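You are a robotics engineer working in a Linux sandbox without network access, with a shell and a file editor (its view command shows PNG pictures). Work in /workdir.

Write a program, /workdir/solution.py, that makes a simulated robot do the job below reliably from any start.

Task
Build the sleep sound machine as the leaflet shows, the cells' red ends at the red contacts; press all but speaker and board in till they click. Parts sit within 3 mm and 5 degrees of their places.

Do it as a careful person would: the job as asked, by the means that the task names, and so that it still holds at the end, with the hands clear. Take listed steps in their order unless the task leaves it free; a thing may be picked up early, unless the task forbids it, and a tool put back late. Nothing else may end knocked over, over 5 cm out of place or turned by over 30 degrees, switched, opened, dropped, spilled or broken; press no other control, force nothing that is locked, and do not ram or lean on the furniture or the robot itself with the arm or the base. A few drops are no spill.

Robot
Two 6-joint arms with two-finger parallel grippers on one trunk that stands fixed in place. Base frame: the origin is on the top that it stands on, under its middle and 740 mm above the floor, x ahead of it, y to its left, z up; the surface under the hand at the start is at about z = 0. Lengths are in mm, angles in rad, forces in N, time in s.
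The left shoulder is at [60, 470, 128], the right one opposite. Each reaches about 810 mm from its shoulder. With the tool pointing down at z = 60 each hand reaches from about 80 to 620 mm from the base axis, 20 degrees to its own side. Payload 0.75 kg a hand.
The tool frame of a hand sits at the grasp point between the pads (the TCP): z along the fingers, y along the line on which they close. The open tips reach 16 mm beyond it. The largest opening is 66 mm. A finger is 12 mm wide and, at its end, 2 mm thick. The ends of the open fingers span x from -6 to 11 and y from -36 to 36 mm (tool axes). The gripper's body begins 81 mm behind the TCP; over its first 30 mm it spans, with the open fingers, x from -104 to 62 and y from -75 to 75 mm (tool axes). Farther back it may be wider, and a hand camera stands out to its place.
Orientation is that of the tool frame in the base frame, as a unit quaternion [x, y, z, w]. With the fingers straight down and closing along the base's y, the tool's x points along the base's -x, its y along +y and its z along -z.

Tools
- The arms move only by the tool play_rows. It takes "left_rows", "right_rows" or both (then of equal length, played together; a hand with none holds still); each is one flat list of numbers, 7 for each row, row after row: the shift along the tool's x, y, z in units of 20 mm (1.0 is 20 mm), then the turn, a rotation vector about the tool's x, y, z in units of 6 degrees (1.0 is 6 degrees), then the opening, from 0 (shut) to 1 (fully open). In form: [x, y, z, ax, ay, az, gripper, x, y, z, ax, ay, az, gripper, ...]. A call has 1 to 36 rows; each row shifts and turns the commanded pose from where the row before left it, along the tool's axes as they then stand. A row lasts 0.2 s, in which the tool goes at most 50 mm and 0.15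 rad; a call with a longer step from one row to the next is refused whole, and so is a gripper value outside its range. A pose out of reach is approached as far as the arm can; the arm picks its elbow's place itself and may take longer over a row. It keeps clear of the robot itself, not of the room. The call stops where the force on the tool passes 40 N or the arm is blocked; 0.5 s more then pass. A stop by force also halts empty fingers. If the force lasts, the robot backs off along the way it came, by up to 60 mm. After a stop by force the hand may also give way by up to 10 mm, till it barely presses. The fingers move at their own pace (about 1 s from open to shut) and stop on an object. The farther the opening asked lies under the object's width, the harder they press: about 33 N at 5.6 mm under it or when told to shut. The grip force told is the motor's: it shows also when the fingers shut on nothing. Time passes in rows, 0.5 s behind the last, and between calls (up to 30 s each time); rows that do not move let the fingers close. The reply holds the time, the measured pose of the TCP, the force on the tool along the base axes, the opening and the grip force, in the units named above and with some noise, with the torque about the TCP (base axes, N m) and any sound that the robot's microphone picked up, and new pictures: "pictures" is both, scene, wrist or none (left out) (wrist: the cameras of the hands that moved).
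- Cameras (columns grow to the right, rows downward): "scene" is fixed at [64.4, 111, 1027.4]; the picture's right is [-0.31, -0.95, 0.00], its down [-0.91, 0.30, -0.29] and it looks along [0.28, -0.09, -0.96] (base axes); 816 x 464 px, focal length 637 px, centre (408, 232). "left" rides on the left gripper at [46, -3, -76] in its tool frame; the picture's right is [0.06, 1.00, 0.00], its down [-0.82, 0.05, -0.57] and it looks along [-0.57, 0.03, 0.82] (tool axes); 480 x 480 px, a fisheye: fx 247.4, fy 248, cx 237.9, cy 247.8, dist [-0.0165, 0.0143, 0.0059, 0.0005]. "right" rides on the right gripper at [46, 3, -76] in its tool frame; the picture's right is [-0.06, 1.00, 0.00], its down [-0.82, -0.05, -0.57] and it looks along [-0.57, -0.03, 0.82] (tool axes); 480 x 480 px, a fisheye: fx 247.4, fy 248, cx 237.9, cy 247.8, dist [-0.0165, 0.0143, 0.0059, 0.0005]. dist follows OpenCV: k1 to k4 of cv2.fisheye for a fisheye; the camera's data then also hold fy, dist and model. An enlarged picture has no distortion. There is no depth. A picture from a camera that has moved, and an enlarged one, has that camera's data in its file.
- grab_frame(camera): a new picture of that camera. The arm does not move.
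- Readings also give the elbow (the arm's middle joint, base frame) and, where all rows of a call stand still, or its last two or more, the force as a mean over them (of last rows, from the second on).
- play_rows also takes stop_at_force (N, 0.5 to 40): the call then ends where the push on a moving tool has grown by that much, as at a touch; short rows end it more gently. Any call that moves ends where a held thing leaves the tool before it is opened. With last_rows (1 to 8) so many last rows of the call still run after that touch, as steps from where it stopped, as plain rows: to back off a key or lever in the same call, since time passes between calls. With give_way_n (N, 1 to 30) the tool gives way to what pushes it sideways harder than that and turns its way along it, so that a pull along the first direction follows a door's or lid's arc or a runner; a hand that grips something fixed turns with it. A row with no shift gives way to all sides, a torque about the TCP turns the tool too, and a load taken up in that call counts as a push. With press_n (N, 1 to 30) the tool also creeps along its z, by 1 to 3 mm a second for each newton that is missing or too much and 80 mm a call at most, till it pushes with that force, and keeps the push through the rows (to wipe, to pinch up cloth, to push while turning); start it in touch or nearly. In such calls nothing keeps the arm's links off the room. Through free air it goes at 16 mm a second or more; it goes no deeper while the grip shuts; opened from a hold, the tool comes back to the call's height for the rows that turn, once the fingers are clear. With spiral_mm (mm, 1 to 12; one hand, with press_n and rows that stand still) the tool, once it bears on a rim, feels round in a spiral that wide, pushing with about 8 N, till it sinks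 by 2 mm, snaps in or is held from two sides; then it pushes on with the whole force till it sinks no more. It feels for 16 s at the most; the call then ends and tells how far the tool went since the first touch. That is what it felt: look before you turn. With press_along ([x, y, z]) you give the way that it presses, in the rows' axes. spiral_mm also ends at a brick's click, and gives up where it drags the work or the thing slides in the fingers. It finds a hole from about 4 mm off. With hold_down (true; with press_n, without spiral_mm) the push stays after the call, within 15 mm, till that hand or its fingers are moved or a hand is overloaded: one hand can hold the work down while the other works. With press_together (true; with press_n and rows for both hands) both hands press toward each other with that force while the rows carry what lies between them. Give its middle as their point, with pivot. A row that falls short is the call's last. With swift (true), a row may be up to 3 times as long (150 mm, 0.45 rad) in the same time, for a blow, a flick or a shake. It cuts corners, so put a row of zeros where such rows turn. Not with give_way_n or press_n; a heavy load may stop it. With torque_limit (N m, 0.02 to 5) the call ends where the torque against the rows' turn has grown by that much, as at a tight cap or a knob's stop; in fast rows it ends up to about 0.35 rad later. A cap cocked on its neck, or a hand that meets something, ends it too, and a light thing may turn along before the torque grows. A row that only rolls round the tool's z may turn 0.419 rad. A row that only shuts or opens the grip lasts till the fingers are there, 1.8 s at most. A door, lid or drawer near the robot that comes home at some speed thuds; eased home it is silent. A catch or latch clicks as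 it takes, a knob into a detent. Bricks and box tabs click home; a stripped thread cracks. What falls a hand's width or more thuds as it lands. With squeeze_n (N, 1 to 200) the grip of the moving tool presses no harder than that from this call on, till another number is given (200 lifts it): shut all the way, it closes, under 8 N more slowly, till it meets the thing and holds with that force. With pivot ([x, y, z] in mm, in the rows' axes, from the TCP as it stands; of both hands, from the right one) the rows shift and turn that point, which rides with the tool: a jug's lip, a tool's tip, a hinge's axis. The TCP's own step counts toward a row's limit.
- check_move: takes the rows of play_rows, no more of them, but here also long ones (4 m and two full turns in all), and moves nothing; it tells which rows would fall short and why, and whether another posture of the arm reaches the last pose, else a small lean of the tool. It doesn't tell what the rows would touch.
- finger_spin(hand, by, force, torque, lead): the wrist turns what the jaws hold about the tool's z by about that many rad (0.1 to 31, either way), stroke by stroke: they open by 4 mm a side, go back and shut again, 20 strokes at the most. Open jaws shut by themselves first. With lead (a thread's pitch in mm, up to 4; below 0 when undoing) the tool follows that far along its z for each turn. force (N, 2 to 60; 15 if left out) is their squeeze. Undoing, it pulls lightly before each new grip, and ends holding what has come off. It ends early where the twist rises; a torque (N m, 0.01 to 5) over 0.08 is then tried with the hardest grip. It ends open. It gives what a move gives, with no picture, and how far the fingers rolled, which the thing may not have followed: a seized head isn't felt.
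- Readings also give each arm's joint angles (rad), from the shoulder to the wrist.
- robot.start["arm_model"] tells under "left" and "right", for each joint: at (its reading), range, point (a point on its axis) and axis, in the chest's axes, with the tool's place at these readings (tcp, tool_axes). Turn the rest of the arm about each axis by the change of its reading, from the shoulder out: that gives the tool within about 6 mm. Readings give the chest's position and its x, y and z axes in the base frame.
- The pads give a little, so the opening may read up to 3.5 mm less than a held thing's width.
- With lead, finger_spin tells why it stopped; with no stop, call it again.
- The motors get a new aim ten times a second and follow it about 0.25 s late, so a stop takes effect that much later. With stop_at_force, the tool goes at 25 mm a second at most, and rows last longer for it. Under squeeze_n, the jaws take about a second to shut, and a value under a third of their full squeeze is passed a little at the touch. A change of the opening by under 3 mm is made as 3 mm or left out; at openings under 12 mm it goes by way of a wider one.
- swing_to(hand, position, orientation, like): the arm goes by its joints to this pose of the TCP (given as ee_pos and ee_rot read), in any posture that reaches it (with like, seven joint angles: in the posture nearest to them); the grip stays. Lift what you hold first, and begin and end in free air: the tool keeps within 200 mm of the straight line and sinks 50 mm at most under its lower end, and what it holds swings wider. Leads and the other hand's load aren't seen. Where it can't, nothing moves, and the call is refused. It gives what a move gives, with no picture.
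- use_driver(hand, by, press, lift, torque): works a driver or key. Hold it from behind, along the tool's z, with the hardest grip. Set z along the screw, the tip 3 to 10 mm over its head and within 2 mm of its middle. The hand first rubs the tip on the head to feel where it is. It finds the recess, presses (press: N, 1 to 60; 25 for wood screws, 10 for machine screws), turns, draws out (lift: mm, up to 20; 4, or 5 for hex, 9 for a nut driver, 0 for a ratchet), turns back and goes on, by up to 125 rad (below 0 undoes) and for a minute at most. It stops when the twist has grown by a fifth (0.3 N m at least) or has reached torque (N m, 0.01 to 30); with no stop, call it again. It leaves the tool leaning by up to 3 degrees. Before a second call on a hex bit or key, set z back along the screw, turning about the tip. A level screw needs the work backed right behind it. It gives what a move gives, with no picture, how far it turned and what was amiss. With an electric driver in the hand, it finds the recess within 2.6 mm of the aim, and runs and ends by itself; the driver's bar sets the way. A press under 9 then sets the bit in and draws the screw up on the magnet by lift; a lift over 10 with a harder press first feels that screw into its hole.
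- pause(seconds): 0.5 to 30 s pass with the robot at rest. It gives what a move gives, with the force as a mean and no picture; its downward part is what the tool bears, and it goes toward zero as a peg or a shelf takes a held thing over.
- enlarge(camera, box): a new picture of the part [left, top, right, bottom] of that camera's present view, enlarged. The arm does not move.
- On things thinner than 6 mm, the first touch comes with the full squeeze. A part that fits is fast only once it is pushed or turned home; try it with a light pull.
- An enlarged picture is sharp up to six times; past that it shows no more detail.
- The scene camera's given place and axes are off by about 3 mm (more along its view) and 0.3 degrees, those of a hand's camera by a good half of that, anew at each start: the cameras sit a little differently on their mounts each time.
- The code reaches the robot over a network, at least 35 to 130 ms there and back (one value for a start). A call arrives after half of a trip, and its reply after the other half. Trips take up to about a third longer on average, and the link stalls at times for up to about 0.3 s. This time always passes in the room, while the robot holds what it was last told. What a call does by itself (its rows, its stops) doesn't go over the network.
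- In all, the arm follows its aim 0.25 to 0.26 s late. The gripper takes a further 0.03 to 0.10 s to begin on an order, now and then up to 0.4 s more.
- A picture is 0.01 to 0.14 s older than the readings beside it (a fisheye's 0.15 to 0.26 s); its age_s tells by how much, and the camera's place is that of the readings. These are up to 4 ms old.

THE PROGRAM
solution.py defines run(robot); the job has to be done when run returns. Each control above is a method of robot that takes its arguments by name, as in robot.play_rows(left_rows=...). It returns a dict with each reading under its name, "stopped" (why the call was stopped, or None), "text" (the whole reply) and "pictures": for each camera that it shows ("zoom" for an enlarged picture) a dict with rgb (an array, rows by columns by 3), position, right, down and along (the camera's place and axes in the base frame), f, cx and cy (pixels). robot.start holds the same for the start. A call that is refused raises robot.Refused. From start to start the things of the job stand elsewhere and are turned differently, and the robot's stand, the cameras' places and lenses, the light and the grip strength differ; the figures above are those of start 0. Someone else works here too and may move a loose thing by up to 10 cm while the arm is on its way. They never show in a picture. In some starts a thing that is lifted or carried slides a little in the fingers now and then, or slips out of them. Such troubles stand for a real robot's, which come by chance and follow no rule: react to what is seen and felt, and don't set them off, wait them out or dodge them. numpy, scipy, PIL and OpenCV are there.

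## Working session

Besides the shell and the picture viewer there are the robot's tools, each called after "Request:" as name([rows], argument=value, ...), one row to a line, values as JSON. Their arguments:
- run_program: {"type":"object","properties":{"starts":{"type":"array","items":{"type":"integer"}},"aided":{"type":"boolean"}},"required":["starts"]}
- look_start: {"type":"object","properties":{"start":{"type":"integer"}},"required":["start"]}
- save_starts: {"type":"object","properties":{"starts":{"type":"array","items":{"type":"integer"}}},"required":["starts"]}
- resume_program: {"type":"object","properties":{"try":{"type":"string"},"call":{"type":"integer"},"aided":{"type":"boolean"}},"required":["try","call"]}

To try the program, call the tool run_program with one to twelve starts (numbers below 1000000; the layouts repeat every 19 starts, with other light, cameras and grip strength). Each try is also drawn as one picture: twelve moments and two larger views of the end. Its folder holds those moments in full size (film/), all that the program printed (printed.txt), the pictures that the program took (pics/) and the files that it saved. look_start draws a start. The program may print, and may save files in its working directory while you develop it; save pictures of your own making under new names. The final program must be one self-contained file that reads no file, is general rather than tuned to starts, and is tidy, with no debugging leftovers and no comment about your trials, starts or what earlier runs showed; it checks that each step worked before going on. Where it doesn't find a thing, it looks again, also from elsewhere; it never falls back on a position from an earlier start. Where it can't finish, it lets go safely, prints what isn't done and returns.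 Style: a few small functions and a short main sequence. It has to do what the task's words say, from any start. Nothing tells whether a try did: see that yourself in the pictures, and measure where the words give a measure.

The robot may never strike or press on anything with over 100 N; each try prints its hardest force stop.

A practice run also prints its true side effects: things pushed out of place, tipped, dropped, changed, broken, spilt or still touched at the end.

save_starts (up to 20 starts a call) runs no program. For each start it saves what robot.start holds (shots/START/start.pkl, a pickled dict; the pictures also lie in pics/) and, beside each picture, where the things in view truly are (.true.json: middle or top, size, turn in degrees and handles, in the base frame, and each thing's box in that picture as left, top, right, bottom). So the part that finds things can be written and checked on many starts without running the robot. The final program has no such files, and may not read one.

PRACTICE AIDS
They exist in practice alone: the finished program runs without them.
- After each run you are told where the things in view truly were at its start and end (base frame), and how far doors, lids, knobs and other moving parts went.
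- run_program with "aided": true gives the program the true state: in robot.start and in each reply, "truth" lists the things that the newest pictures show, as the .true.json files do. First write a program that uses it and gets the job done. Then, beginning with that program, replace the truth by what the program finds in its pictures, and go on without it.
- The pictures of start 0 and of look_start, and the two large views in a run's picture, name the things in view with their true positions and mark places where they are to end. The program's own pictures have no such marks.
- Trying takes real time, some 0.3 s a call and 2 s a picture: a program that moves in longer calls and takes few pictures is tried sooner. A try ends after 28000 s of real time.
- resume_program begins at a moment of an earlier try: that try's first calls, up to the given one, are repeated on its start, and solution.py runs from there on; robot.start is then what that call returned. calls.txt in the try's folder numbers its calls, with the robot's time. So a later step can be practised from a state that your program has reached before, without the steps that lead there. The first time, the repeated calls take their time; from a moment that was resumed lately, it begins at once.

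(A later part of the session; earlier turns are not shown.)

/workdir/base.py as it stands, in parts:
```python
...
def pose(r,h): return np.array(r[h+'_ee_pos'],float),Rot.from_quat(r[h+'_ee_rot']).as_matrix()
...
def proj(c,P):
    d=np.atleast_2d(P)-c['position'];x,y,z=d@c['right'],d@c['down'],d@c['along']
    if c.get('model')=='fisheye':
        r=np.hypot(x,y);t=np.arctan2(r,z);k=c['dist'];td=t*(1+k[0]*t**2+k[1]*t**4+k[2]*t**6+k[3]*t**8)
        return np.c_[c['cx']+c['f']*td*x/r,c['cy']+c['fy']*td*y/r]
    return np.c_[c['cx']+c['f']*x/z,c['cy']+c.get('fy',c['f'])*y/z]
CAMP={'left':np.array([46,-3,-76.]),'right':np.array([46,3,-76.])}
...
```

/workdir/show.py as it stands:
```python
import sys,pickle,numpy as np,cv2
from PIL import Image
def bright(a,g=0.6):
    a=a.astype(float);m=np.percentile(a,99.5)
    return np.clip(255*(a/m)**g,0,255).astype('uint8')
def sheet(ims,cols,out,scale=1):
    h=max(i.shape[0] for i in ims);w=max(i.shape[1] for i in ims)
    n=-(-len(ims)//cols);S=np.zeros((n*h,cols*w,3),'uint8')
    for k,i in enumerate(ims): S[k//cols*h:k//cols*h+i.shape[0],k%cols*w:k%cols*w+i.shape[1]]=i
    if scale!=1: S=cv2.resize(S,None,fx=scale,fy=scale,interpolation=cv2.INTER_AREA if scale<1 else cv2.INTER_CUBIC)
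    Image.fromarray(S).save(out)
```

Request:
run_program(starts=[2])

```text
start 2: the program ran to its end; ended at 42 s after 50 calls; force stops 0; side effects: none; picture: runs/004_start2/film.png
truly, at the start (base frame, mm): sound machine chassis middle [258.0, -24.0, 17.0], turned -89.0 degrees; small speaker middle [189.0, 190.0, 19.0], turned -88.0 degrees; circuit board middle [158.0, 345.0, 25.0], turned 170.0 degrees; lithium cell middle [163.0, 293.0, 11.0], turned -88.0 degrees; lithium cell middle [208.0, 296.0, 11.0], turned 92.0 degrees; sound machine cover middle [278.0, -265.0, 25.0], turned -90.0 degrees; speaker grille middle [175.0, -210.0, 12.0], turned -90.0 degrees; sound cartridge middle [212.0, -325.0, 23.0], turned -90.0 degrees; power button middle [205.0, -270.0, 11.0], turned -90.0 degrees; control knob middle [155.0, -265.0, 12.0], turned -90.0 degrees; control knob middle [70.0, -295.0, 8.0], turned 86.0 degrees; leaflet middle [501.0, -41.0, 133.0], turned -90.0 degrees; cover tray middle [220.0, -265.0, 6.0], turned -90.0 degrees; cell tray middle [235.0, 244.0, 7.0], turned -88.0 degrees
truly, at the end (base frame, mm): sound machine chassis middle [258.0, -24.0, 17.0], turned -89.0 degrees; small speaker middle [189.0, 190.0, 19.0], turned -88.0 degrees; circuit board middle [158.0, 345.0, 25.0], turned 170.0 degrees; lithium cell middle [163.0, 293.0, 11.0], turned -88.0 degrees; lithium cell middle [208.0, 296.0, 11.0], turned 92.0 degrees; sound machine cover middle [278.0, -265.0, 25.0], turned -90.0 degrees; speaker grille middle [175.0, -210.0, 12.0], turned -90.0 degrees; sound cartridge middle [212.0, -325.0, 23.0], turned -90.0 degrees; power button middle [205.0, -270.0, 11.0], turned -90.0 degrees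; control knob middle [155.0, -265.0, 12.0], turned -90.0 degrees; control knob middle [70.0, -295.0, 8.0], turned 86.0 degrees; cell tray middle [235.0, 244.0, 7.0], turned -88.0 degrees; leaflet middle [501.0, -41.0, 133.0], turned -90.0 degrees; cover tray middle [220.0, -265.0, 6.0], turned -90.0 degrees
ne
ax2 +1 dt 0.8 [-1.27 -0.71  1.6 ] [0.32 0.13 0.33] [2.7, 5.4, 1.9] None
ax2 +1 dt 0.8 [-1.2  -0.78  2.5 ] [ 0.26 -0.02  0.33] [3.1, 5.0, 2.0] None
ax2 +1 dt 0.7 [-1.34 -0.78  2.6 ] [ 0.26 -0.02  0.33] [1.9, 2.9, 1.9] None
ax2 +1 dt 0.8 [-1.63 -0.64  3.3 ] [ 0.15 -0.06  0.33] [2.2, 4.6, 2.9] None
ax2 +1 dt 0.8 [-1.48 -0.64  3.4 ] [ 0.15 -0.06  0.33] [2.2, 3.9, 1.9] None
ax2 +1 dt 0.8 [-1.91 -0.64  4.4 ] [ 0.19 -0.17  0.33] [1.5, 2.9, 3.2] None
ax2 -1 dt 0.7 [-1.77 -0.64  4.6 ] [ 0.19 -0.17  0.33] [0.6, 1.3, 2.0] None
ax2 -1 dt 0.8 [-1.7  -0.71  4.7 ] [ 0.19 -0.17  0.33] [2.8, 4.2, 2.5] None
ax2 -1 dt 0.8 [-1.56 -0.71  4.8 ] [ 0.19 -0.17  0.33] [2.5, 4.0, 0.7] None
ax2 -1 dt 0.7 [-0.78 -0.78  4.9 ] [ 0.15 -0.06  0.33] [1.8, 2.3, -0.3] None
ax2 -1 dt 0.8 [ 0.   -0.99  4.7 ] [0.32 0.13 0.33] [-0.6, 1.1, -1.2] None
ax2 -1 dt 0.8 [ 0.35 -1.06  4.7 ] [0.27 0.24 0.33] [1.4, 2.7, -1.2] None
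ax2 -1 dt 0.8 [ 0.92 -1.48  4.7 ] [0.44 0.43 0.33] [-1.3, -2.4, -1.9] None
ax2 -1 dt 0.7 [ 1.2  -1.48  4.6 ] [0.4  0.54 0.33] [0.2, 0.4, -1.9] None
ax2 +2 dt 0.8 [ 1.13 -1.56  4.4 ] [0.4  0.54 0.33] [-0.8, -1.0, -2.6] None
time: 41.9
left_ee_pos: [208.7, 285.5, 200.8]
left_ee_rot: [0.0, 1.0, 0.002, -0.003]
left_ft_force: [-0.1, -0.7, 0.6]
left_wrist_torque: [0.01, 0.01, 0.02]
left_gripper_width: 65.9
left_grip_force: 0.2
left_joint angles: [0.89, -0.396, 0.0, 2.058, 0.002, 1.487, 0.89]
left_elbow: [22.0, 517.1, 428.0]
right_ee_pos: [280.3, -51.9, 95.6]
right_ee_rot: [-0.38, 0.925, -0.005, -0.003]
right_ft_force: [-0.8, -1.0, -2.6]
right_wrist_torque: [0.17, -0.03, 0.01]
right_gripper_width: 65.9
right_grip_force: 0.0
right_joint angles: [1.087, 0.452, 0.0, 1.377, -0.005, 1.325, 0.307]
right_elbow: [146.0, -306.1, 371.9]
right joints allow a turn about the tool's z of: [2.618, -3.316]
chest position: [0.2, -0.0, 128.0]
chest axes: [[1.0, 0.0, 0.0], [0.0, 1.0, 0.0], [0.0, 0.0, 1.0]]
head pan, tilt: [0.237, 1.058]
hardest press of base, trunk or arm so far: 51 N
stops so far: 1
dict_keys(['stopped', 'text', 'time', 'left_ee_pos', 'left_ee_rot', 'left_ft_force', 'left_wrist_torque', 'left_gripper_width', 'left_grip_force', 'left_joint angles', 'left_elbow', 'right_ee_pos', 'right_ee_rot', 'right_ft_force', 'right_wrist_torque', 'right_gripper_width', 'right_grip_force', 'right_joint angles', 'right_elbow', "right joints allow a turn about the tool's z of", 'chest position', 'chest axes', 'head pan, tilt', 'hardest press of base, trunk or arm so far', 'stops so far', 'pictures'])
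```

```bash
cd /workdir; cat runs/004*/printed.txt | head -52
```

```text
left [200 300 200] [  7.6 -12.7  -3. ] [ 0.57  0.46 -0.34] stopped in row 7 (left hand): the arm was blocked (upper arm on something outside); the commanded pose is now the measured one
right [280 -50 100] [-1.3 -4.3 -0.4] [-0.7   0.2  -0.33] None
zero dt 1.0 [ 3.25 -1.98  0.2 ] [0.4  0.54 0.33] [-4.3, -8.2, -0.8] None
zero dt 1.0 [ 3.04 -1.91  0.1 ] [0.4  0.54 0.33] [-3.0, -8.2, -0.6] None
zero dt 1.0 [ 2.83 -1.84  0.  ] [0.4  0.54 0.33] [-3.3, -7.2, -1.2] None
ax0 +1 dt 0.7 [ 2.47 -1.77  0.1 ] [0.44 0.43 0.33] [-0.9, -3.0, 0.2] None
ax0 +1 dt 0.8 [ 2.05 -1.63  0.1 ] [0.23 0.34 0.44] [1.0, 2.9, 0.8] None
ax0 +1 dt 0.8 [ 2.05 -1.63  0.2 ] [0.23 0.34 0.44] [2.2, 4.4, 1.5] None
ax0 +1 dt 0.7 [ 2.76 -1.77  1.  ] [0.4  0.54 0.44] [3.0, 6.2, 2.5] None
ax0 +1 dt 0.8 [ 3.54 -2.26  2.8 ] [0.35 0.64 0.44] [3.6, 6.0, 1.5] None
ax0 +1 dt 0.8 [ 4.31 -2.19  3.8 ] [0.46 0.69 0.33] [3.7, 7.8, 0.6] None
ax0 -1 dt 0.8 [ 4.38 -2.26  3.8 ] [0.46 0.69 0.33] [-0.7, 0.4, -1.3] None
ax0 -1 dt 0.7 [ 4.17 -2.19  3.5 ] [0.46 0.69 0.33] [-3.6, -6.4, -3.2] None
ax0 -1 dt 0.8 [ 4.1  -2.12  3.4 ] [0.35 0.64 0.33] [-2.2, -5.0, -2.4] None
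ax0 -1 dt 0.8 [ 2.69 -1.84  1.4 ] [0.44 0.43 0.33] [-4.8, -7.6, -2.6] None
ax0 -1 dt 0.7 [ 1.06 -1.2  -1.8 ] [0.27 0.24 0.44] [-4.8, -9.2, -2.2] None
ax0 -1 dt 0.8 [ 0.21 -0.92 -1.2 ] [0.27 0.24 0.44] [-3.6, -10.1, -2.1] None
ax0 -1 dt 0.8 [-0.49 -0.78 -1.1 ] [0.27 0.24 0.44] [-4.8, -9.4, -2.1] None
ax0 -1 dt 0.8 [-0.64 -0.78 -1.  ] [0.27 0.24 0.44] [-4.2, -9.0, -1.6] None
ax0 +2 dt 0.7 [-0.71 -0.71 -1.  ] [0.27 0.24 0.44] [-0.8, -2.2, 0.4] None
ax1 +1 dt 0.8 [-0.71 -0.71 -1.  ] [0.27 0.24 0.44] [-1.2, -2.3, 0.7] None
ax1 +1 dt 0.8 [-0.57 -0.14 -0.9 ] [0.27 0.24 0.33] [0.4, 0.9, 1.1] None
ax1 +1 dt 0.8 [-0.14  0.57 -0.8 ] [0.27 0.24 0.23] [-3.0, -7.7, -2.2] None
ax1 +1 dt 0.8 [-0.28  1.27 -0.8 ] [0.27 0.24 0.23] [-2.2, -5.6, 0.3] None
ax1 +1 dt 0.7 [-0.21  2.05 -0.7 ] [0.27 0.24 0.23] [-2.9, -6.5, -0.3] None
ax1 +1 dt 0.9 [ 0.35  3.32 -0.7 ] [0.27 0.24 0.23] [-2.7, -7.0, -1.0] None
ax1 -1 dt 0.8 [-0.21  3.46 -0.6 ] [0.32 0.13 0.23] [-1.4, -2.2, 1.4] None
ax1 -1 dt 0.8 [-0.28  3.54 -0.5 ] [0.32 0.13 0.23] [-1.4, -0.7, 1.9] None
ax1 -1 dt 0.8 [-0.57  3.54 -0.4 ] [ 0.26 -0.02  0.23] [0.1, 1.6, 2.7] None
ax1 -1 dt 0.8 [-1.13  1.98 -0.1 ] [ 0.26 -0.02  0.33] [0.7, 1.0, 0.4] None
ax1 -1 dt 0.7 [-1.2   1.63 -0.2 ] [ 0.26 -0.02  0.33] [0.8, 2.4, 0.2] None
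ax1 -1 dt 0.8 [-1.48  0.78  0.1 ] [ 0.26 -0.02  0.33] [0.9, 2.7, 1.4] None
ax1 -1 dt 0.8 [-1.63 -0.49  0.  ] [ 0.26 -0.02  0.33] [2.8, 5.7, 2.6] None
ax1 -1 dt 0.8 [-1.34 -0.64  0.3 ] [0.32 0.13 0.33] [3.5, 4.6, 1.6] None
ax1 +2 dt 0.7 [-1.27 -0.71  0.4 ] [0.32 0.13 0.33] [1.7, 4.5, 1.6] None
ax2 +1 dt 0.8 [-1.27 -0.71  1.6 ] [0.32 0.13 0.33] [2.7, 5.4, 1.9] None
ax2 +1 dt 0.8 [-1.2  -0.78  2.5 ] [ 0.26 -0.02  0.33] [3.1, 5.0, 2.0] None
ax2 +1 dt 0.7 [-1.34 -0.78  2.6 ] [ 0.26 -0.02  0.33] [1.9, 2.9, 1.9] None
ax2 +1 dt 0.8 [-1.63 -0.64  3.3 ] [ 0.15 -0.06  0.33] [2.2, 4.6, 2.9] None
ax2 +1 dt 0.8 [-1.48 -0.64  3.4 ] [ 0.15 -0.06  0.33] [2.2, 3.9, 1.9] None
ax2 +1 dt 0.8 [-1.91 -0.64  4.4 ] [ 0.19 -0.17  0.33] [1.5, 2.9, 3.2] None
ax2 -1 dt 0.7 [-1.77 -0.64  4.6 ] [ 0.19 -0.17  0.33] [0.6, 1.3, 2.0] None
ax2 -1 dt 0.8 [-1.7  -0.71  4.7 ] [ 0.19 -0.17  0.33] [2.8, 4.2, 2.5] None
ax2 -1 dt 0.8 [-1.56 -0.71  4.8 ] [ 0.19 -0.17  0.33] [2.5, 4.0, 0.7] None
ax2 -1 dt 0.7 [-0.78 -0.78  4.9 ] [ 0.15 -0.06  0.33] [1.8, 2.3, -0.3] None
ax2 -1 dt 0.8 [ 0.   -0.99  4.7 ] [0.32 0.13 0.33] [-0.6, 1.1, -1.2] None
ax2 -1 dt 0.8 [ 0.35 -1.06  4.7 ] [0.27 0.24 0.33] [1.4, 2.7, -1.2] None
ax2 -1 dt 0.8 [ 0.92 -1.48  4.7 ] [0.44 0.43 0.33] [-1.3, -2.4, -1.9] None
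ax2 -1 dt 0.7 [ 1.2  -1.48  4.6 ] [0.4  0.54 0.33] [0.2, 0.4, -1.9] None
ax2 +2 dt 0.8 [ 1.13 -1.56  4.4 ] [0.4  0.54 0.33] [-0.8, -1.0, -2.6] None
time: 41.9
left_ee_pos: [208.7, 285.5, 200.8]
```

```bash
cd /workdir; ls runs/004_start2/film; python3 - <<'E'
import pickle,numpy as np
from base import *
np.set_printoptions(suppress=True,precision=2,linewidth=200)
L=pickle.load(open('runs/003_start15/log.pkl','rb'))
ch=np.array([245.0, 51.0, 17.0]);bd=np.array([344,248,22.]);cv=np.array([337,-196,25.])
Ps=[(ch,95),(ch,95),(ch+[35,0,0],50),(ch+[-45,0,0],50),(ch+[25,0,0],60),(bd,60),(bd,60),(bd,60),(np.array([222,250,19.]),40),(cv,95),(cv,95),(np.array([245,-200,10.]),85)]
for l,(P,rad) in zip(L,Ps):
    c=l['full'];z=l['zoom'];u=proj(c,P)[0];w=c['f']*rad/np.linalg.norm(P-c['position'])
    box=np.array([int(max(0,u[0]-w)),int(max(0,u[1]-w)),int(min(480,u[0]+w)),int(min(480,u[1]+w))])
    K=np.array([[c['f'],0,c['cx']],[0,c['fy'],c['cy']],[0,0,1]])
    pts=np.array([[box[0],box[1]],[box[2],box[3]],[box[0],box[3]],[box[2],box[1]],[(box[0]+box[2])/2,(box[1]+box[3])/2]],float)
    n=cv2.fisheye.undistortPoints(pts[None],K,c['dist'])[0]
    print(box,z['f'],(n*z['f']+[z['cx'],z['cy']]).ravel())
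    p,R=pose(l['r'],l['h']); print('   ',R.T@(c['position']-p),R.T@c['along'],z['position']-c['position'])
E
```

```text
00_0s.png
01_5s.png
02_5s.png
03_10s.png
04_15s.png
05_21s.png
06_21s.png
07_26s.png
08_32s.png
09_37s.png
10_37s.png
11_42s.png
[ 98 159 345 407] 365.4 [ 33.32   3.7  479.76 457.04  -0.03 475.84 456.93  11.94 254.47 211.51]
    [ 48.31  -1.61 -75.74] [-0.57  0.04  0.82] [ 0.   0.  -0.1]
[ 93 150 364 422] 314.2 [ 37.81   7.82 479.7  459.27  -0.04 471.72 449.04  13.04 249.26 207.13]
    [ 47.65  -1.72 -75.64] [-0.57  0.04  0.82] [ 0.1 -0.1  0.1]
[128 202 311 385] 542.9 [ 30.81   2.53 479.75 460.6   -0.11 477.23 460.96   6.97 252.46 213.15]
    [ 47.89  -1.86 -75.18] [-0.57  0.04  0.82] [ 0.   0.  -0.1]
[136 197 312 372] 582.1 [ 22.52   4.06 479.8  464.31  -0.07 475.38 464.41   7.88 248.61 219.8 ]
    [ 48.5   -1.96 -75.86] [-0.57  0.04  0.82] [-0.1  0.1  0. ]
[147 203 305 361] 667.1 [ 18.43   2.34 479.83 468.55  -0.06 476.96 466.84   5.22 246.57 223.09]
    [ 45.45  -1.41 -75.9 ] [-0.58  0.04  0.82] [0. 0. 0.]
[136 191 315 370] 573.6 [ 20.28   3.07 479.77 466.83  -0.03 476.54 465.28   6.93 247.65 221.76]
    [ 45.79  -1.22 -76.92] [-0.57  0.04  0.82] [0.  0.  0.1]
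[141 201 309 369] 616.2 [ 21.44   2.73 479.78 467.02  -0.24 476.97 464.76   5.98 247.58 220.55]
    [ 45.53  -0.77 -76.01] [-0.58  0.04  0.82] [ 0.1  0.1 -0.2]
[146 201 308 363] 647.6 [ 18.69   2.74 479.82 468.84  -0.05 476.72 466.18   5.5  246.16 222.87]
    [ 48.36  -2.01 -76.32] [-0.57  0.04  0.82] [0.1 0.2 0. ]
[166 232 270 336] 1065.6 [ 14.48   0.03 479.7  469.19  -0.45 479.51 473.38   1.71 247.54 227.17]
    [ 48.24  -2.03 -75.95] [-0.57  0.03  0.82] [-0.2  0.1 -0.2]
[117 154 375 412] 343.7 [ 26.71  12.2  479.69 471.69  -0.08 461.9  447.48   7.86 232.24 211.65]
    [ 45.5    2.45 -75.  ] [-0.57 -0.03  0.82] [ 0.   0.  -0.1]
[126 163 369 407] 374.6 [ 25.45  10.4  479.69 473.61  -0.22 462.62 447.61   5.83 231.26 211.57]
    [ 46.25   1.49 -74.67] [-0.58 -0.03  0.82] [ 0.  -0.3 -0.2]
[144 170 356 382] 464.1 [ 15.48   8.89 479.76 476.05  -0.27 465.18 458.52   3.53 230.92 221.16]
    [ 46.44   1.65 -75.08] [-0.58 -0.03  0.82] [ 0.1 -0.2 -0.2]
```

View /workdir/runs/004_start2/film.png

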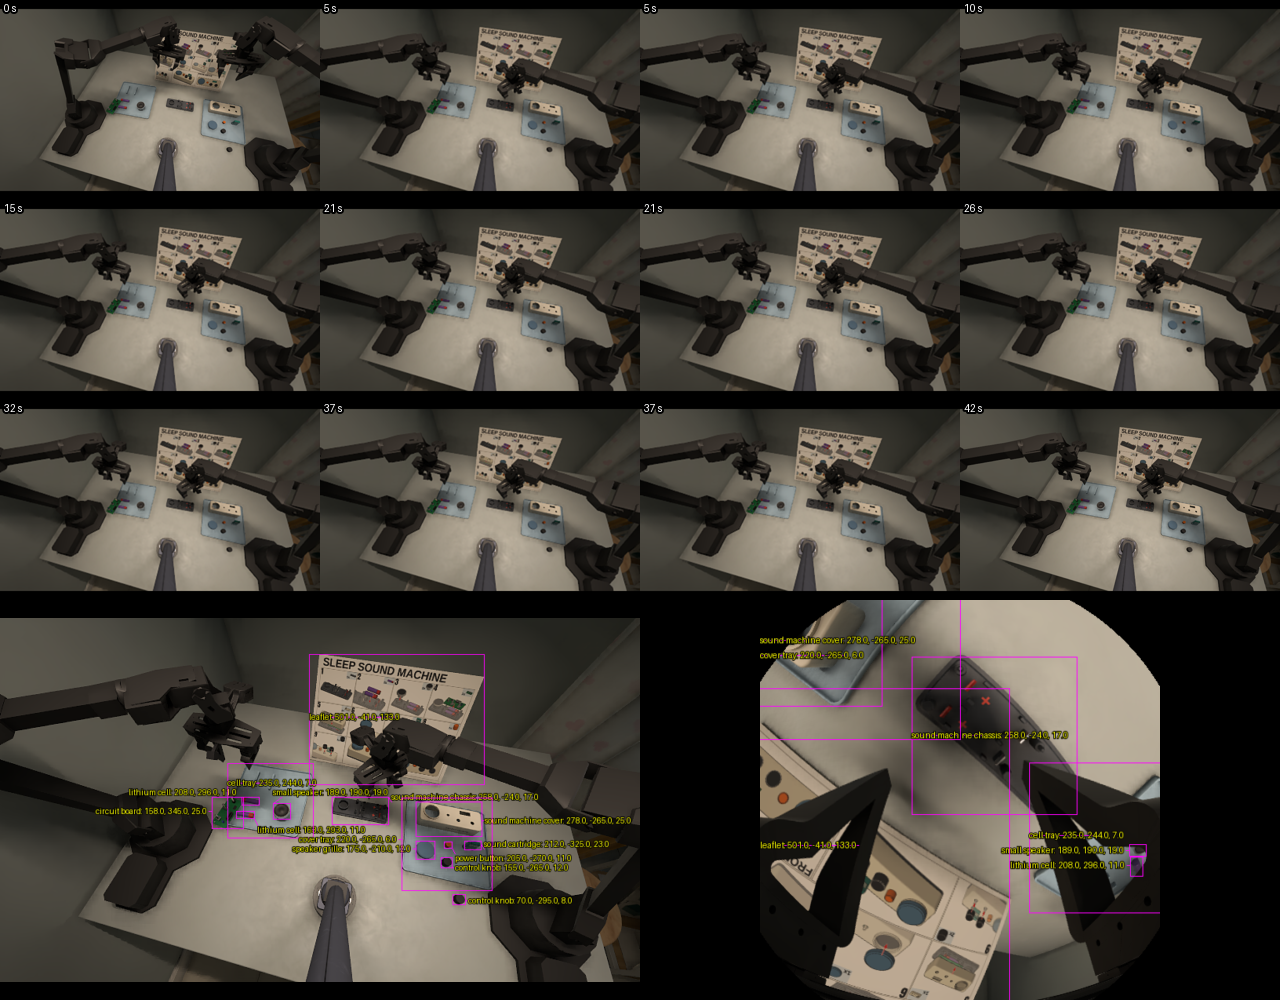

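```bash
cd /workdir; cat > kin.py <<'E'
import numpy as np
from scipy.spatial.transform import Rotation as Rot
def rot(v): return Rot.from_rotvec(v).as_matrix()
def rvec(R): return Rot.from_matrix(R).as_rotvec()
def Rx(a): c,s=np.cos(a),np.sin(a); return np.array([[1,0,0],[0,c,-s],[0,s,c]])
def Ry(a): c,s=np.cos(a),np.sin(a); return np.array([[c,0,s],[0,1,0],[-s,0,c]])
def Rz(a): c,s=np.cos(a),np.sin(a); return np.array([[c,-s,0],[s,c,0],[0,0,1]])
def frame(R=np.eye(3),p=(0,0,0)):
    T=np.eye(4);T[:3,:3]=R;T[:3,3]=p;return T
SIDE={'left':1,'right':-1}
def fk(h,q,L=(60,300,300,200),full=False):
    s=SIDE[h];p=np.array([60,470.*s,128])
    R=Rz(-s*q[0]);ax=[np.array([0,0,-s*1.])];pt=[p]
    ax.append(R[:,1]);pt.append(p);R=R@Ry(q[1]);p=p+R@[L[0],0,L[1]]
    ax.append(R[:,1]);pt.append(p);R=R@Ry(q[2]);p=p+R@[0,0,L[2]]
    ax.append(-s*R[:,2]);pt.append(p);R=R@Rz(-s*q[3])
    ax.append(R[:,1]);pt.append(p);R=R@Ry(q[4])
    ax.append(-s*R[:,2]);pt.append(p);R=R@Rz(-s*q[5])
    T=frame(R,p+R[:,2]*L[3])
    return (T,np.array(ax),np.array(pt)) if full else T
def joints(r,h): return np.array(r[h+'_joint angles'])[[0,1,3,4,5,6]]
def tcp(r,h): return frame(Rot.from_quat(r[h+'_ee_rot']).as_matrix(),r[h+'_ee_pos'])
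E
python3 - <<'E'
import pickle
from kin import *
from scipy.optimize import least_squares
np.set_printoptions(suppress=True,precision=2,linewidth=200)
D=[(l['r'],l['h']) for l in pickle.load(open('runs/003_start15/log.pkl','rb'))]
for i in range(19):
    s=pickle.load(open(f'shots/{i}/start.pkl','rb'));D+=[(s,'left'),(s,'right')]
def res(L): return np.array([fk(h,joints(r,h),L)[:3,3]-tcp(r,h)[:3,3] for r,h in D])
o=least_squares(lambda L:res(L).ravel(),[60,300,300,200.]);print(o.x,res(o.x).std(0),res(o.x).mean(0))
print(np.degrees([rvec(fk(h,joints(r,h),o.x)[:3,:3].T@tcp(r,h)[:3,:3]) for r,h in D]).std(0))
from show import *
# finger silhouettes across starts
ims=[]
for h in('left','right'):
  for i in (0,1,5,9): ims.append(cv2.resize(bright(pickle.load(open(f'shots/{i}/start.pkl','rb'))['pictures'][h]['rgb'])[180:260,130:360],None,fx=2,fy=2))
sheet(ims,4,'/tmp/a.png')
for h in('left','right'):
  A=[]
  for i in range(19):
    s=pickle.load(open(f'shots/{i}/start.pkl','rb'));c=s['pictures'][h];T=tcp(s,h);R=T[:3,:3]
    A.append(np.r_[R.T@(c['position']-T[:3,3]),100*R.T@c['right'],100*R.T@c['along'],c['f'],c['cx'],c['cy'],c['dist']*100])
  print(np.mean(A,0),np.std(A,0),sep='\n')
E
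```

```text
[ 59.64 299.91 299.95 199.65] [0.32 0.25 0.3 ] [-0.04  0.12  0.01]
[0.06 0.06 0.07]
[ 46.22  -2.73 -76.15   6.01  99.82   0.01 -57.36   3.45  81.84 247.4  237.9  247.8   -1.65   1.43   0.59   0.05]
[1.73 1.59 0.18 0.14 0.01 0.11 0.08 0.11 0.06 0.   0.   0.   0.   0.   0.   0.  ]
[ 46.43   2.72 -75.08  -6.04  99.82   0.01 -57.37  -3.48  81.83 247.4  237.9  247.8   -1.65   1.43   0.59   0.05]
[0.72 0.72 0.25 0.12 0.01 0.1  0.07 0.11 0.05 0.   0.   0.   0.   0.   0.   0.  ]
```

View /tmp/a.png

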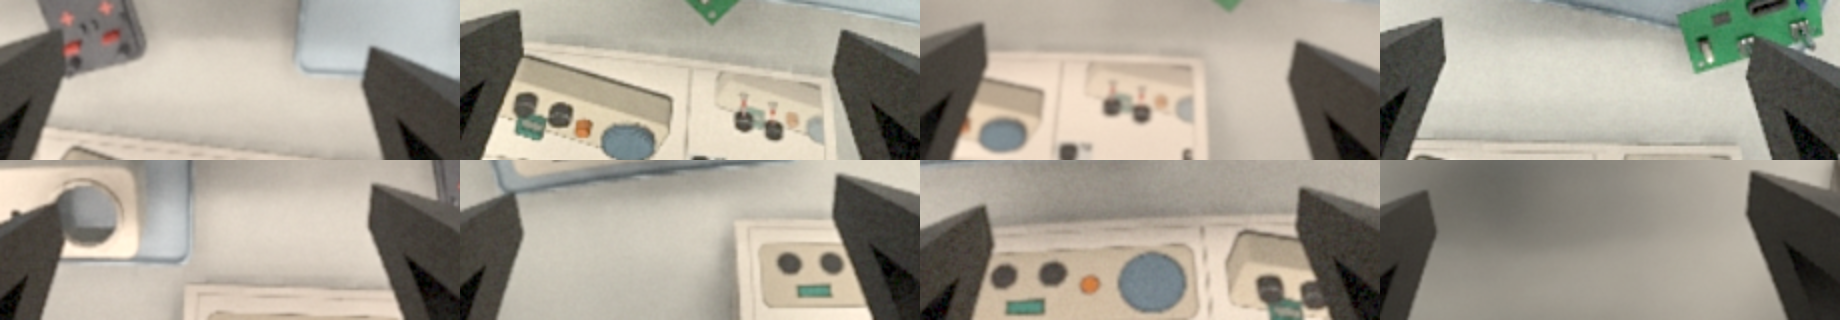

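```bash
cd /workdir; python3 - <<'E'
import pickle
from kin import *
from base import proj
from show import *
np.set_printoptions(suppress=True,precision=2,linewidth=200)
for h in('left','right'):
  ims=[]
  for i in range(19):
    s=pickle.load(open(f'shots/{i}/start.pkl','rb'));c=s['pictures'][h];T=tcp(s,h);R=T[:3,:3]
    im=cv2.resize(bright(c['rgb']),None,fx=3,fy=3,interpolation=cv2.INTER_CUBIC)
    P=np.array([[6,33,16],[-6,33,16],[6,-33,16],[-6,-33,16],[6,35,16],[6,-35,16]])@R.T+T[:3,3]
    for u in proj(c,P): cv2.circle(im,tuple(np.round(u*3+1).astype(int)),2,(255,0,0),-1)
    ims.append(np.hstack([im[540:700,420:540],im[540:700,900:1020]]))
  sheet(ims[:16],8,f'/tmp/{h}.png')
sheet([np.array(Image.open(f'/tmp/{h}.png')) for h in('left','right')],1,'/tmp/a.png')
E
```

```text
(no output)
```

View /tmp/a.png

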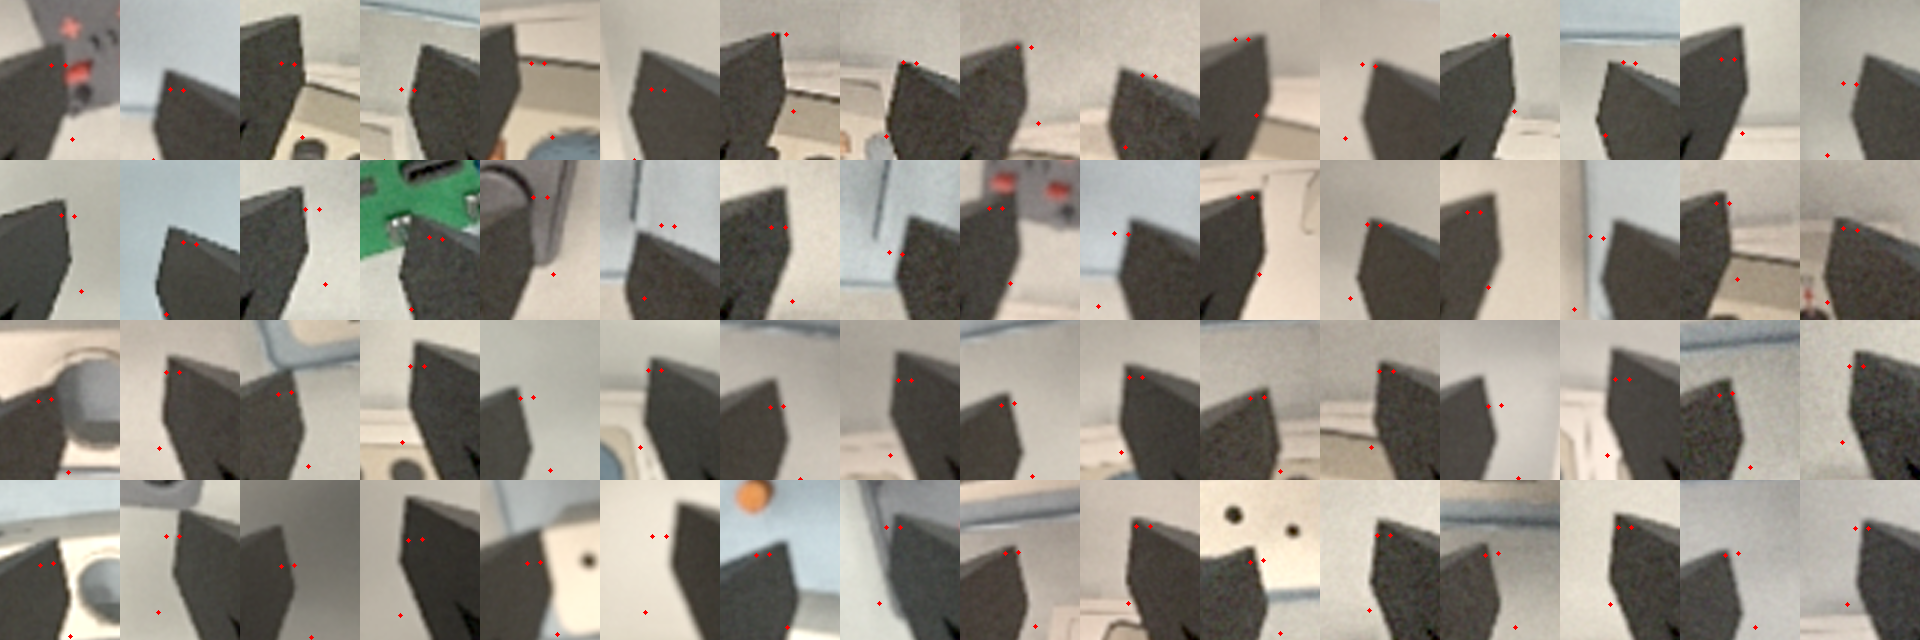

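```bash
cd /workdir; sed -i 's/L=(60,300,300,200)/L=(59.55,300,300,199.65)/' kin.py; cat >> kin.py <<'E'
def ik(h,T,L=(59.55,300,300,199.65)):
    s=SIDE[h];w=T[:3,3]-L[3]*T[:3,2]-[60,470*s,128]
    q0=-s*np.arctan2(w[1],w[0]);r=np.hypot(w[0],w[1]);d=np.linalg.norm(w);a=np.hypot(L[0],L[1])
    up=np.arctan2(r,w[2])-np.arccos(np.clip((a*a+d*d-L[2]**2)/(2*a*d),-1,1))
    fore=np.arctan2(r-a*np.sin(up),w[2]-a*np.cos(up));q1=up-np.arctan2(L[0],L[1])
    M=(Rz(-s*q0)@Ry(fore)).T@T[:3,:3]
    return np.array([q0,q1,fore-q1,-s*np.arctan2(M[1,2],M[0,2]),np.arccos(np.clip(M[2,2],-1,1)),-s*np.arctan2(M[2,1],-M[2,0])])
def inv(T): return frame(T[:3,:3].T,-T[:3,:3].T@T[:3,3])
def down(yaw,pitch=0): return Rz(np.radians(yaw))@np.diag([-1.,1,-1])@Ry(np.radians(pitch))
E
cat > dev.py <<'E'
import numpy as np,pickle,cv2
from kin import *
from base import proj,truth,CAMP
np.set_printoptions(suppress=True,precision=2,linewidth=200)
class Bot:
    def __init__(s,robot):
        s.robot=robot;s.r=robot.start;s.log=[];s.moves=[]
        s.cmd={h:tcp(s.r,h) for h in SIDE};s.g={h:s.r[h+'_gripper_width']/66 for h in SIDE}
        s.g={h:min(1,g) for h,g in s.g.items()}
    def play(s,h,Ts,g=None,**k):
        if g is not None: s.g[h]=g
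        for i in range(0,len(Ts),36):
            rows=[]
            for T in Ts[i:i+36]:
                D=inv(s.cmd[h])@T;rows+=list(D[:3,3]/20)+list(rvec(D[:3,:3])/np.radians(6))+[s.g[h]];s.cmd[h]=T
            s.r=s.robot.play_rows(**{h+'_rows':[float(x) for x in rows]},**k)
            if s.r['stopped']:
                print('STOP',s.r['stopped']);s.cmd[h]=tcp(s.r,h);break
        s.moves.append((h,ik(h,s.cmd[h]),joints(s.r,h),tcp(s.r,h),s.r[h+'_ft_force']))
    def go(s,h,T,g=None,step=35,**k):
        q0,q1=ik(h,s.cmd[h]),ik(h,T)
        n=int(max(np.linalg.norm(T[:3,3]-s.cmd[h][:3,3])/step,np.abs(q1-q0).sum()/0.13))+1
        s.play(h,[fk(h,q0+(q1-q0)*(i+1)/n) for i in range(n)],g,**k)
    def line(s,h,T,g=None,step=10,**k):
        A=s.cmd[h];rv=rvec(A[:3,:3].T@T[:3,:3]);n=int(max(np.linalg.norm(T[:3,3]-A[:3,3])/step,np.linalg.norm(rv)/0.1))+1
        s.play(h,[frame(A[:3,:3]@rot(rv*(i+1)/n),A[:3,3]+(T[:3,3]-A[:3,3])*(i+1)/n) for i in range(n)],g,**k)
    def err(s,h,T):
        M=tcp(s.r,h);return np.r_[M[:3,3]-T[:3,3],np.degrees(rvec(M[:3,:3]@T[:3,:3].T))]
    def shot(s,h,P,rad,name,full=True):
        f=s.robot.grab_frame(camera=h); c=f['pictures'][h]
        u=proj(c,P)[0]; w=c['f']*rad/np.linalg.norm(P-c['position']);H,W=c['rgb'].shape[:2]
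        z=s.robot.enlarge(camera=h,box=[int(max(0,u[0]-w)),int(max(0,u[1]-w)),int(min(W,u[0]+w)),int(min(H,u[1]+w))])
        s.log.append(dict(name=name,h=h,full=c,zoom=z['pictures']['zoom'],truth=f.get('truth'),r={k:v for k,v in s.r.items() if k!='pictures'}))
        return f
    def save(s): pickle.dump(s.log,open('log.pkl','wb'));pickle.dump(s.moves,open('moves.pkl','wb'))
E
cat > solution.py <<'E'
import sys; sys.path.insert(0,'/workdir')
from dev import *
def run(robot):
    b=Bot(robot); S=robot.start
    pos={}
    def upd(r):
        for t in r['truth']: pos[t['name']]=t
    upd(S)
    def at(n,off=(0,0,0)):
        t=[v for k,v in pos.items() if n in k][0];return np.array(t['centre'])+Rz(np.radians(t['yaw']))@off
    def view(h,P,yaw,pitch,dist,rad,name):
        R=down(yaw,pitch);d=R@np.array([-0.3,0,0.954])
        T=frame(R,P-d*dist-R@CAMP[h]);q=ik(h,T)
        if T[2,3]<75 or q[1]<-0.45 or abs(q[5])>3 or q[4]>2.15 or q[2]<0.1: print('skip',name,yaw,pitch,T[:3,3],q);return
        b.go(h,T); b.play(h,[T,T]); upd(b.shot(h,P,rad,name))
    b.go('right',frame(down(0),[300,-300,220]))
    b.go('left',frame(down(-90),[200,120,120]))
    for g in (1,0.6,0.3,0):
        b.play('left',[b.cmd['left']]*7,g); b.shot('left',b.cmd['left'][:3,3],50,'finger')
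    b.play('left',[b.cmd['left']]*7,1)
    for yaw,pitch in ((-90,0),(-90,-25),(0,0),(0,-25),(90,15),(90,-15),(-160,-20)):
        view('left',at('chassis'),yaw,pitch,200,100,'chassis')
    for yaw,pitch in ((-90,0),(-90,-30),(0,-20),(-160,-20)):
        view('left',at('chassis',(35,0,0)),yaw,pitch,175,58,'chassis')
    for yaw,pitch in ((0,15),(0,-25),(-90,-25),(-150,-15),(80,-20)):
        view('left',at('board'),yaw,pitch,170,62,'board')
    for yaw,pitch in ((-90,0),(-60,-35)):
        view('left',at('speaker'),yaw,pitch,170,38,'speaker')
        view('left',at('cell'),yaw+60,pitch,170,42,'cell')
    b.go('left',frame(down(0),[300,300,220]))
    for yaw,pitch in ((0,15),(0,-25),(90,-25),(150,-15),(-80,-15)):
        view('right',at('machine cover'),yaw,pitch,200,100,'cover')
    for yaw,pitch in ((10,0),(30,-35)):
        for n in('grille','cartridge','button','knob'):
            view('right',at(n),yaw,pitch,175,36,n)
    b.save()
E
```

```text
(no output)
```

Request:
run_program(starts=[14], aided=true)

```text
start 14: the program ran to its end; ended at 244 s after 143 calls; force stops 0; side effects: none; picture: runs/005_start14/film.png
truly, at the start (base frame, mm): sound machine chassis middle [333.0, 17.0, 17.0], turned -91.0 degrees; small speaker middle [290.0, 240.0, 19.0], turned -83.0 degrees; circuit board middle [396.0, 290.0, 26.0], turned -168.0 degrees; lithium cell middle [255.0, 341.0, 11.0], turned -83.0 degrees; lithium cell middle [299.0, 347.0, 11.0], turned 97.0 degrees; sound machine cover middle [380.0, -233.0, 25.0], turned -97.0 degrees; speaker grille middle [284.0, -166.0, 12.0], turned -97.0 degrees; sound cartridge middle [307.0, -285.0, 23.0], turned -97.0 degrees; power button middle [307.0, -229.0, 11.0], turned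 -97.0 degrees; control knob middle [258.0, -219.0, 12.0], turned -97.0 degrees; control knob middle [222.0, -300.0, 12.0], turned 64.0 degrees; cover tray middle [322.0, -226.0, 6.0], turned -97.0 degrees; cell tray middle [331.0, 297.0, 7.0], turned -83.0 degrees; leaflet middle [585.0, 24.0, 133.0], turned -87.0 degrees
truly, at the end (base frame, mm): sound machine chassis middle [333.0, 17.0, 17.0], turned -91.0 degrees; small speaker middle [290.0, 240.0, 19.0], turned -83.0 degrees; circuit board middle [396.0, 290.0, 26.0], turned -168.0 degrees; lithium cell middle [255.0, 341.0, 11.0], turned -83.0 degrees; lithium cell middle [299.0, 347.0, 11.0], turned 97.0 degrees; sound machine cover middle [380.0, -233.0, 25.0], turned -97.0 degrees; speaker grille middle [284.0, -166.0, 12.0], turned -97.0 degrees; sound cartridge middle [307.0, -285.0, 23.0], turned -97.0 degrees; power button middle [307.0, -229.0, 11.0], turned -97.0 degrees; control knob middle [258.0, -219.0, 12.0], turned -97.0 degrees; control knob middle [222.0, -300.0, 12.0], turned 64.0 degrees; cover tray middle [322.0, -226.0, 6.0], turned -97.0 degrees; cell tray middle [331.0, 297.0, 7.0], turned -83.0 degrees; leaflet middle [585.0, 24.0, 133.0], turned -87.0 degrees
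skip cell 0 -35 [245.47 350.    78.73] [ 1.04 -0.55  2.73 -0.78  0.78  1.56]
skip cartridge 30 -35 [ 258.71 -316.34   93.77] [ 0.77 -0.6   2.7  -0.32  0.46  0.49]
skip knob 30 -35 [ 173.71 -331.34   82.77] [ 1.39 -0.88  2.86 -0.63  0.84  1.22]
```

```bash
cd /workdir; python3 -c "
from show import *
L=pickle.load(open('runs/005_start14/log.pkl','rb'))
print([(i,l['name']) for i,l in enumerate(L)])
sheet([bright(l['zoom']['rgb']) for l in L if l['name']=='chassis'],4,'/tmp/a.png')
sheet([bright(l['zoom']['rgb']) for l in L if l['name'] not in('chassis','finger')],6,'/tmp/b.png',0.65)"
```

```text
[(0, 'finger'), (1, 'finger'), (2, 'finger'), (3, 'finger'), (4, 'chassis'), (5, 'chassis'), (6, 'chassis'), (7, 'chassis'), (8, 'chassis'), (9, 'chassis'), (10, 'chassis'), (11, 'chassis'), (12, 'chassis'), (13, 'chassis'), (14, 'chassis'), (15, 'board'), (16, 'board'), (17, 'board'), (18, 'board'), (19, 'board'), (20, 'speaker'), (21, 'cell'), (22, 'speaker'), (23, 'cover'), (24, 'cover'), (25, 'cover'), (26, 'cover'), (27, 'cover'), (28, 'grille'), (29, 'cartridge'), (30, 'button'), (31, 'knob'), (32, 'grille'), (33, 'button')]
```

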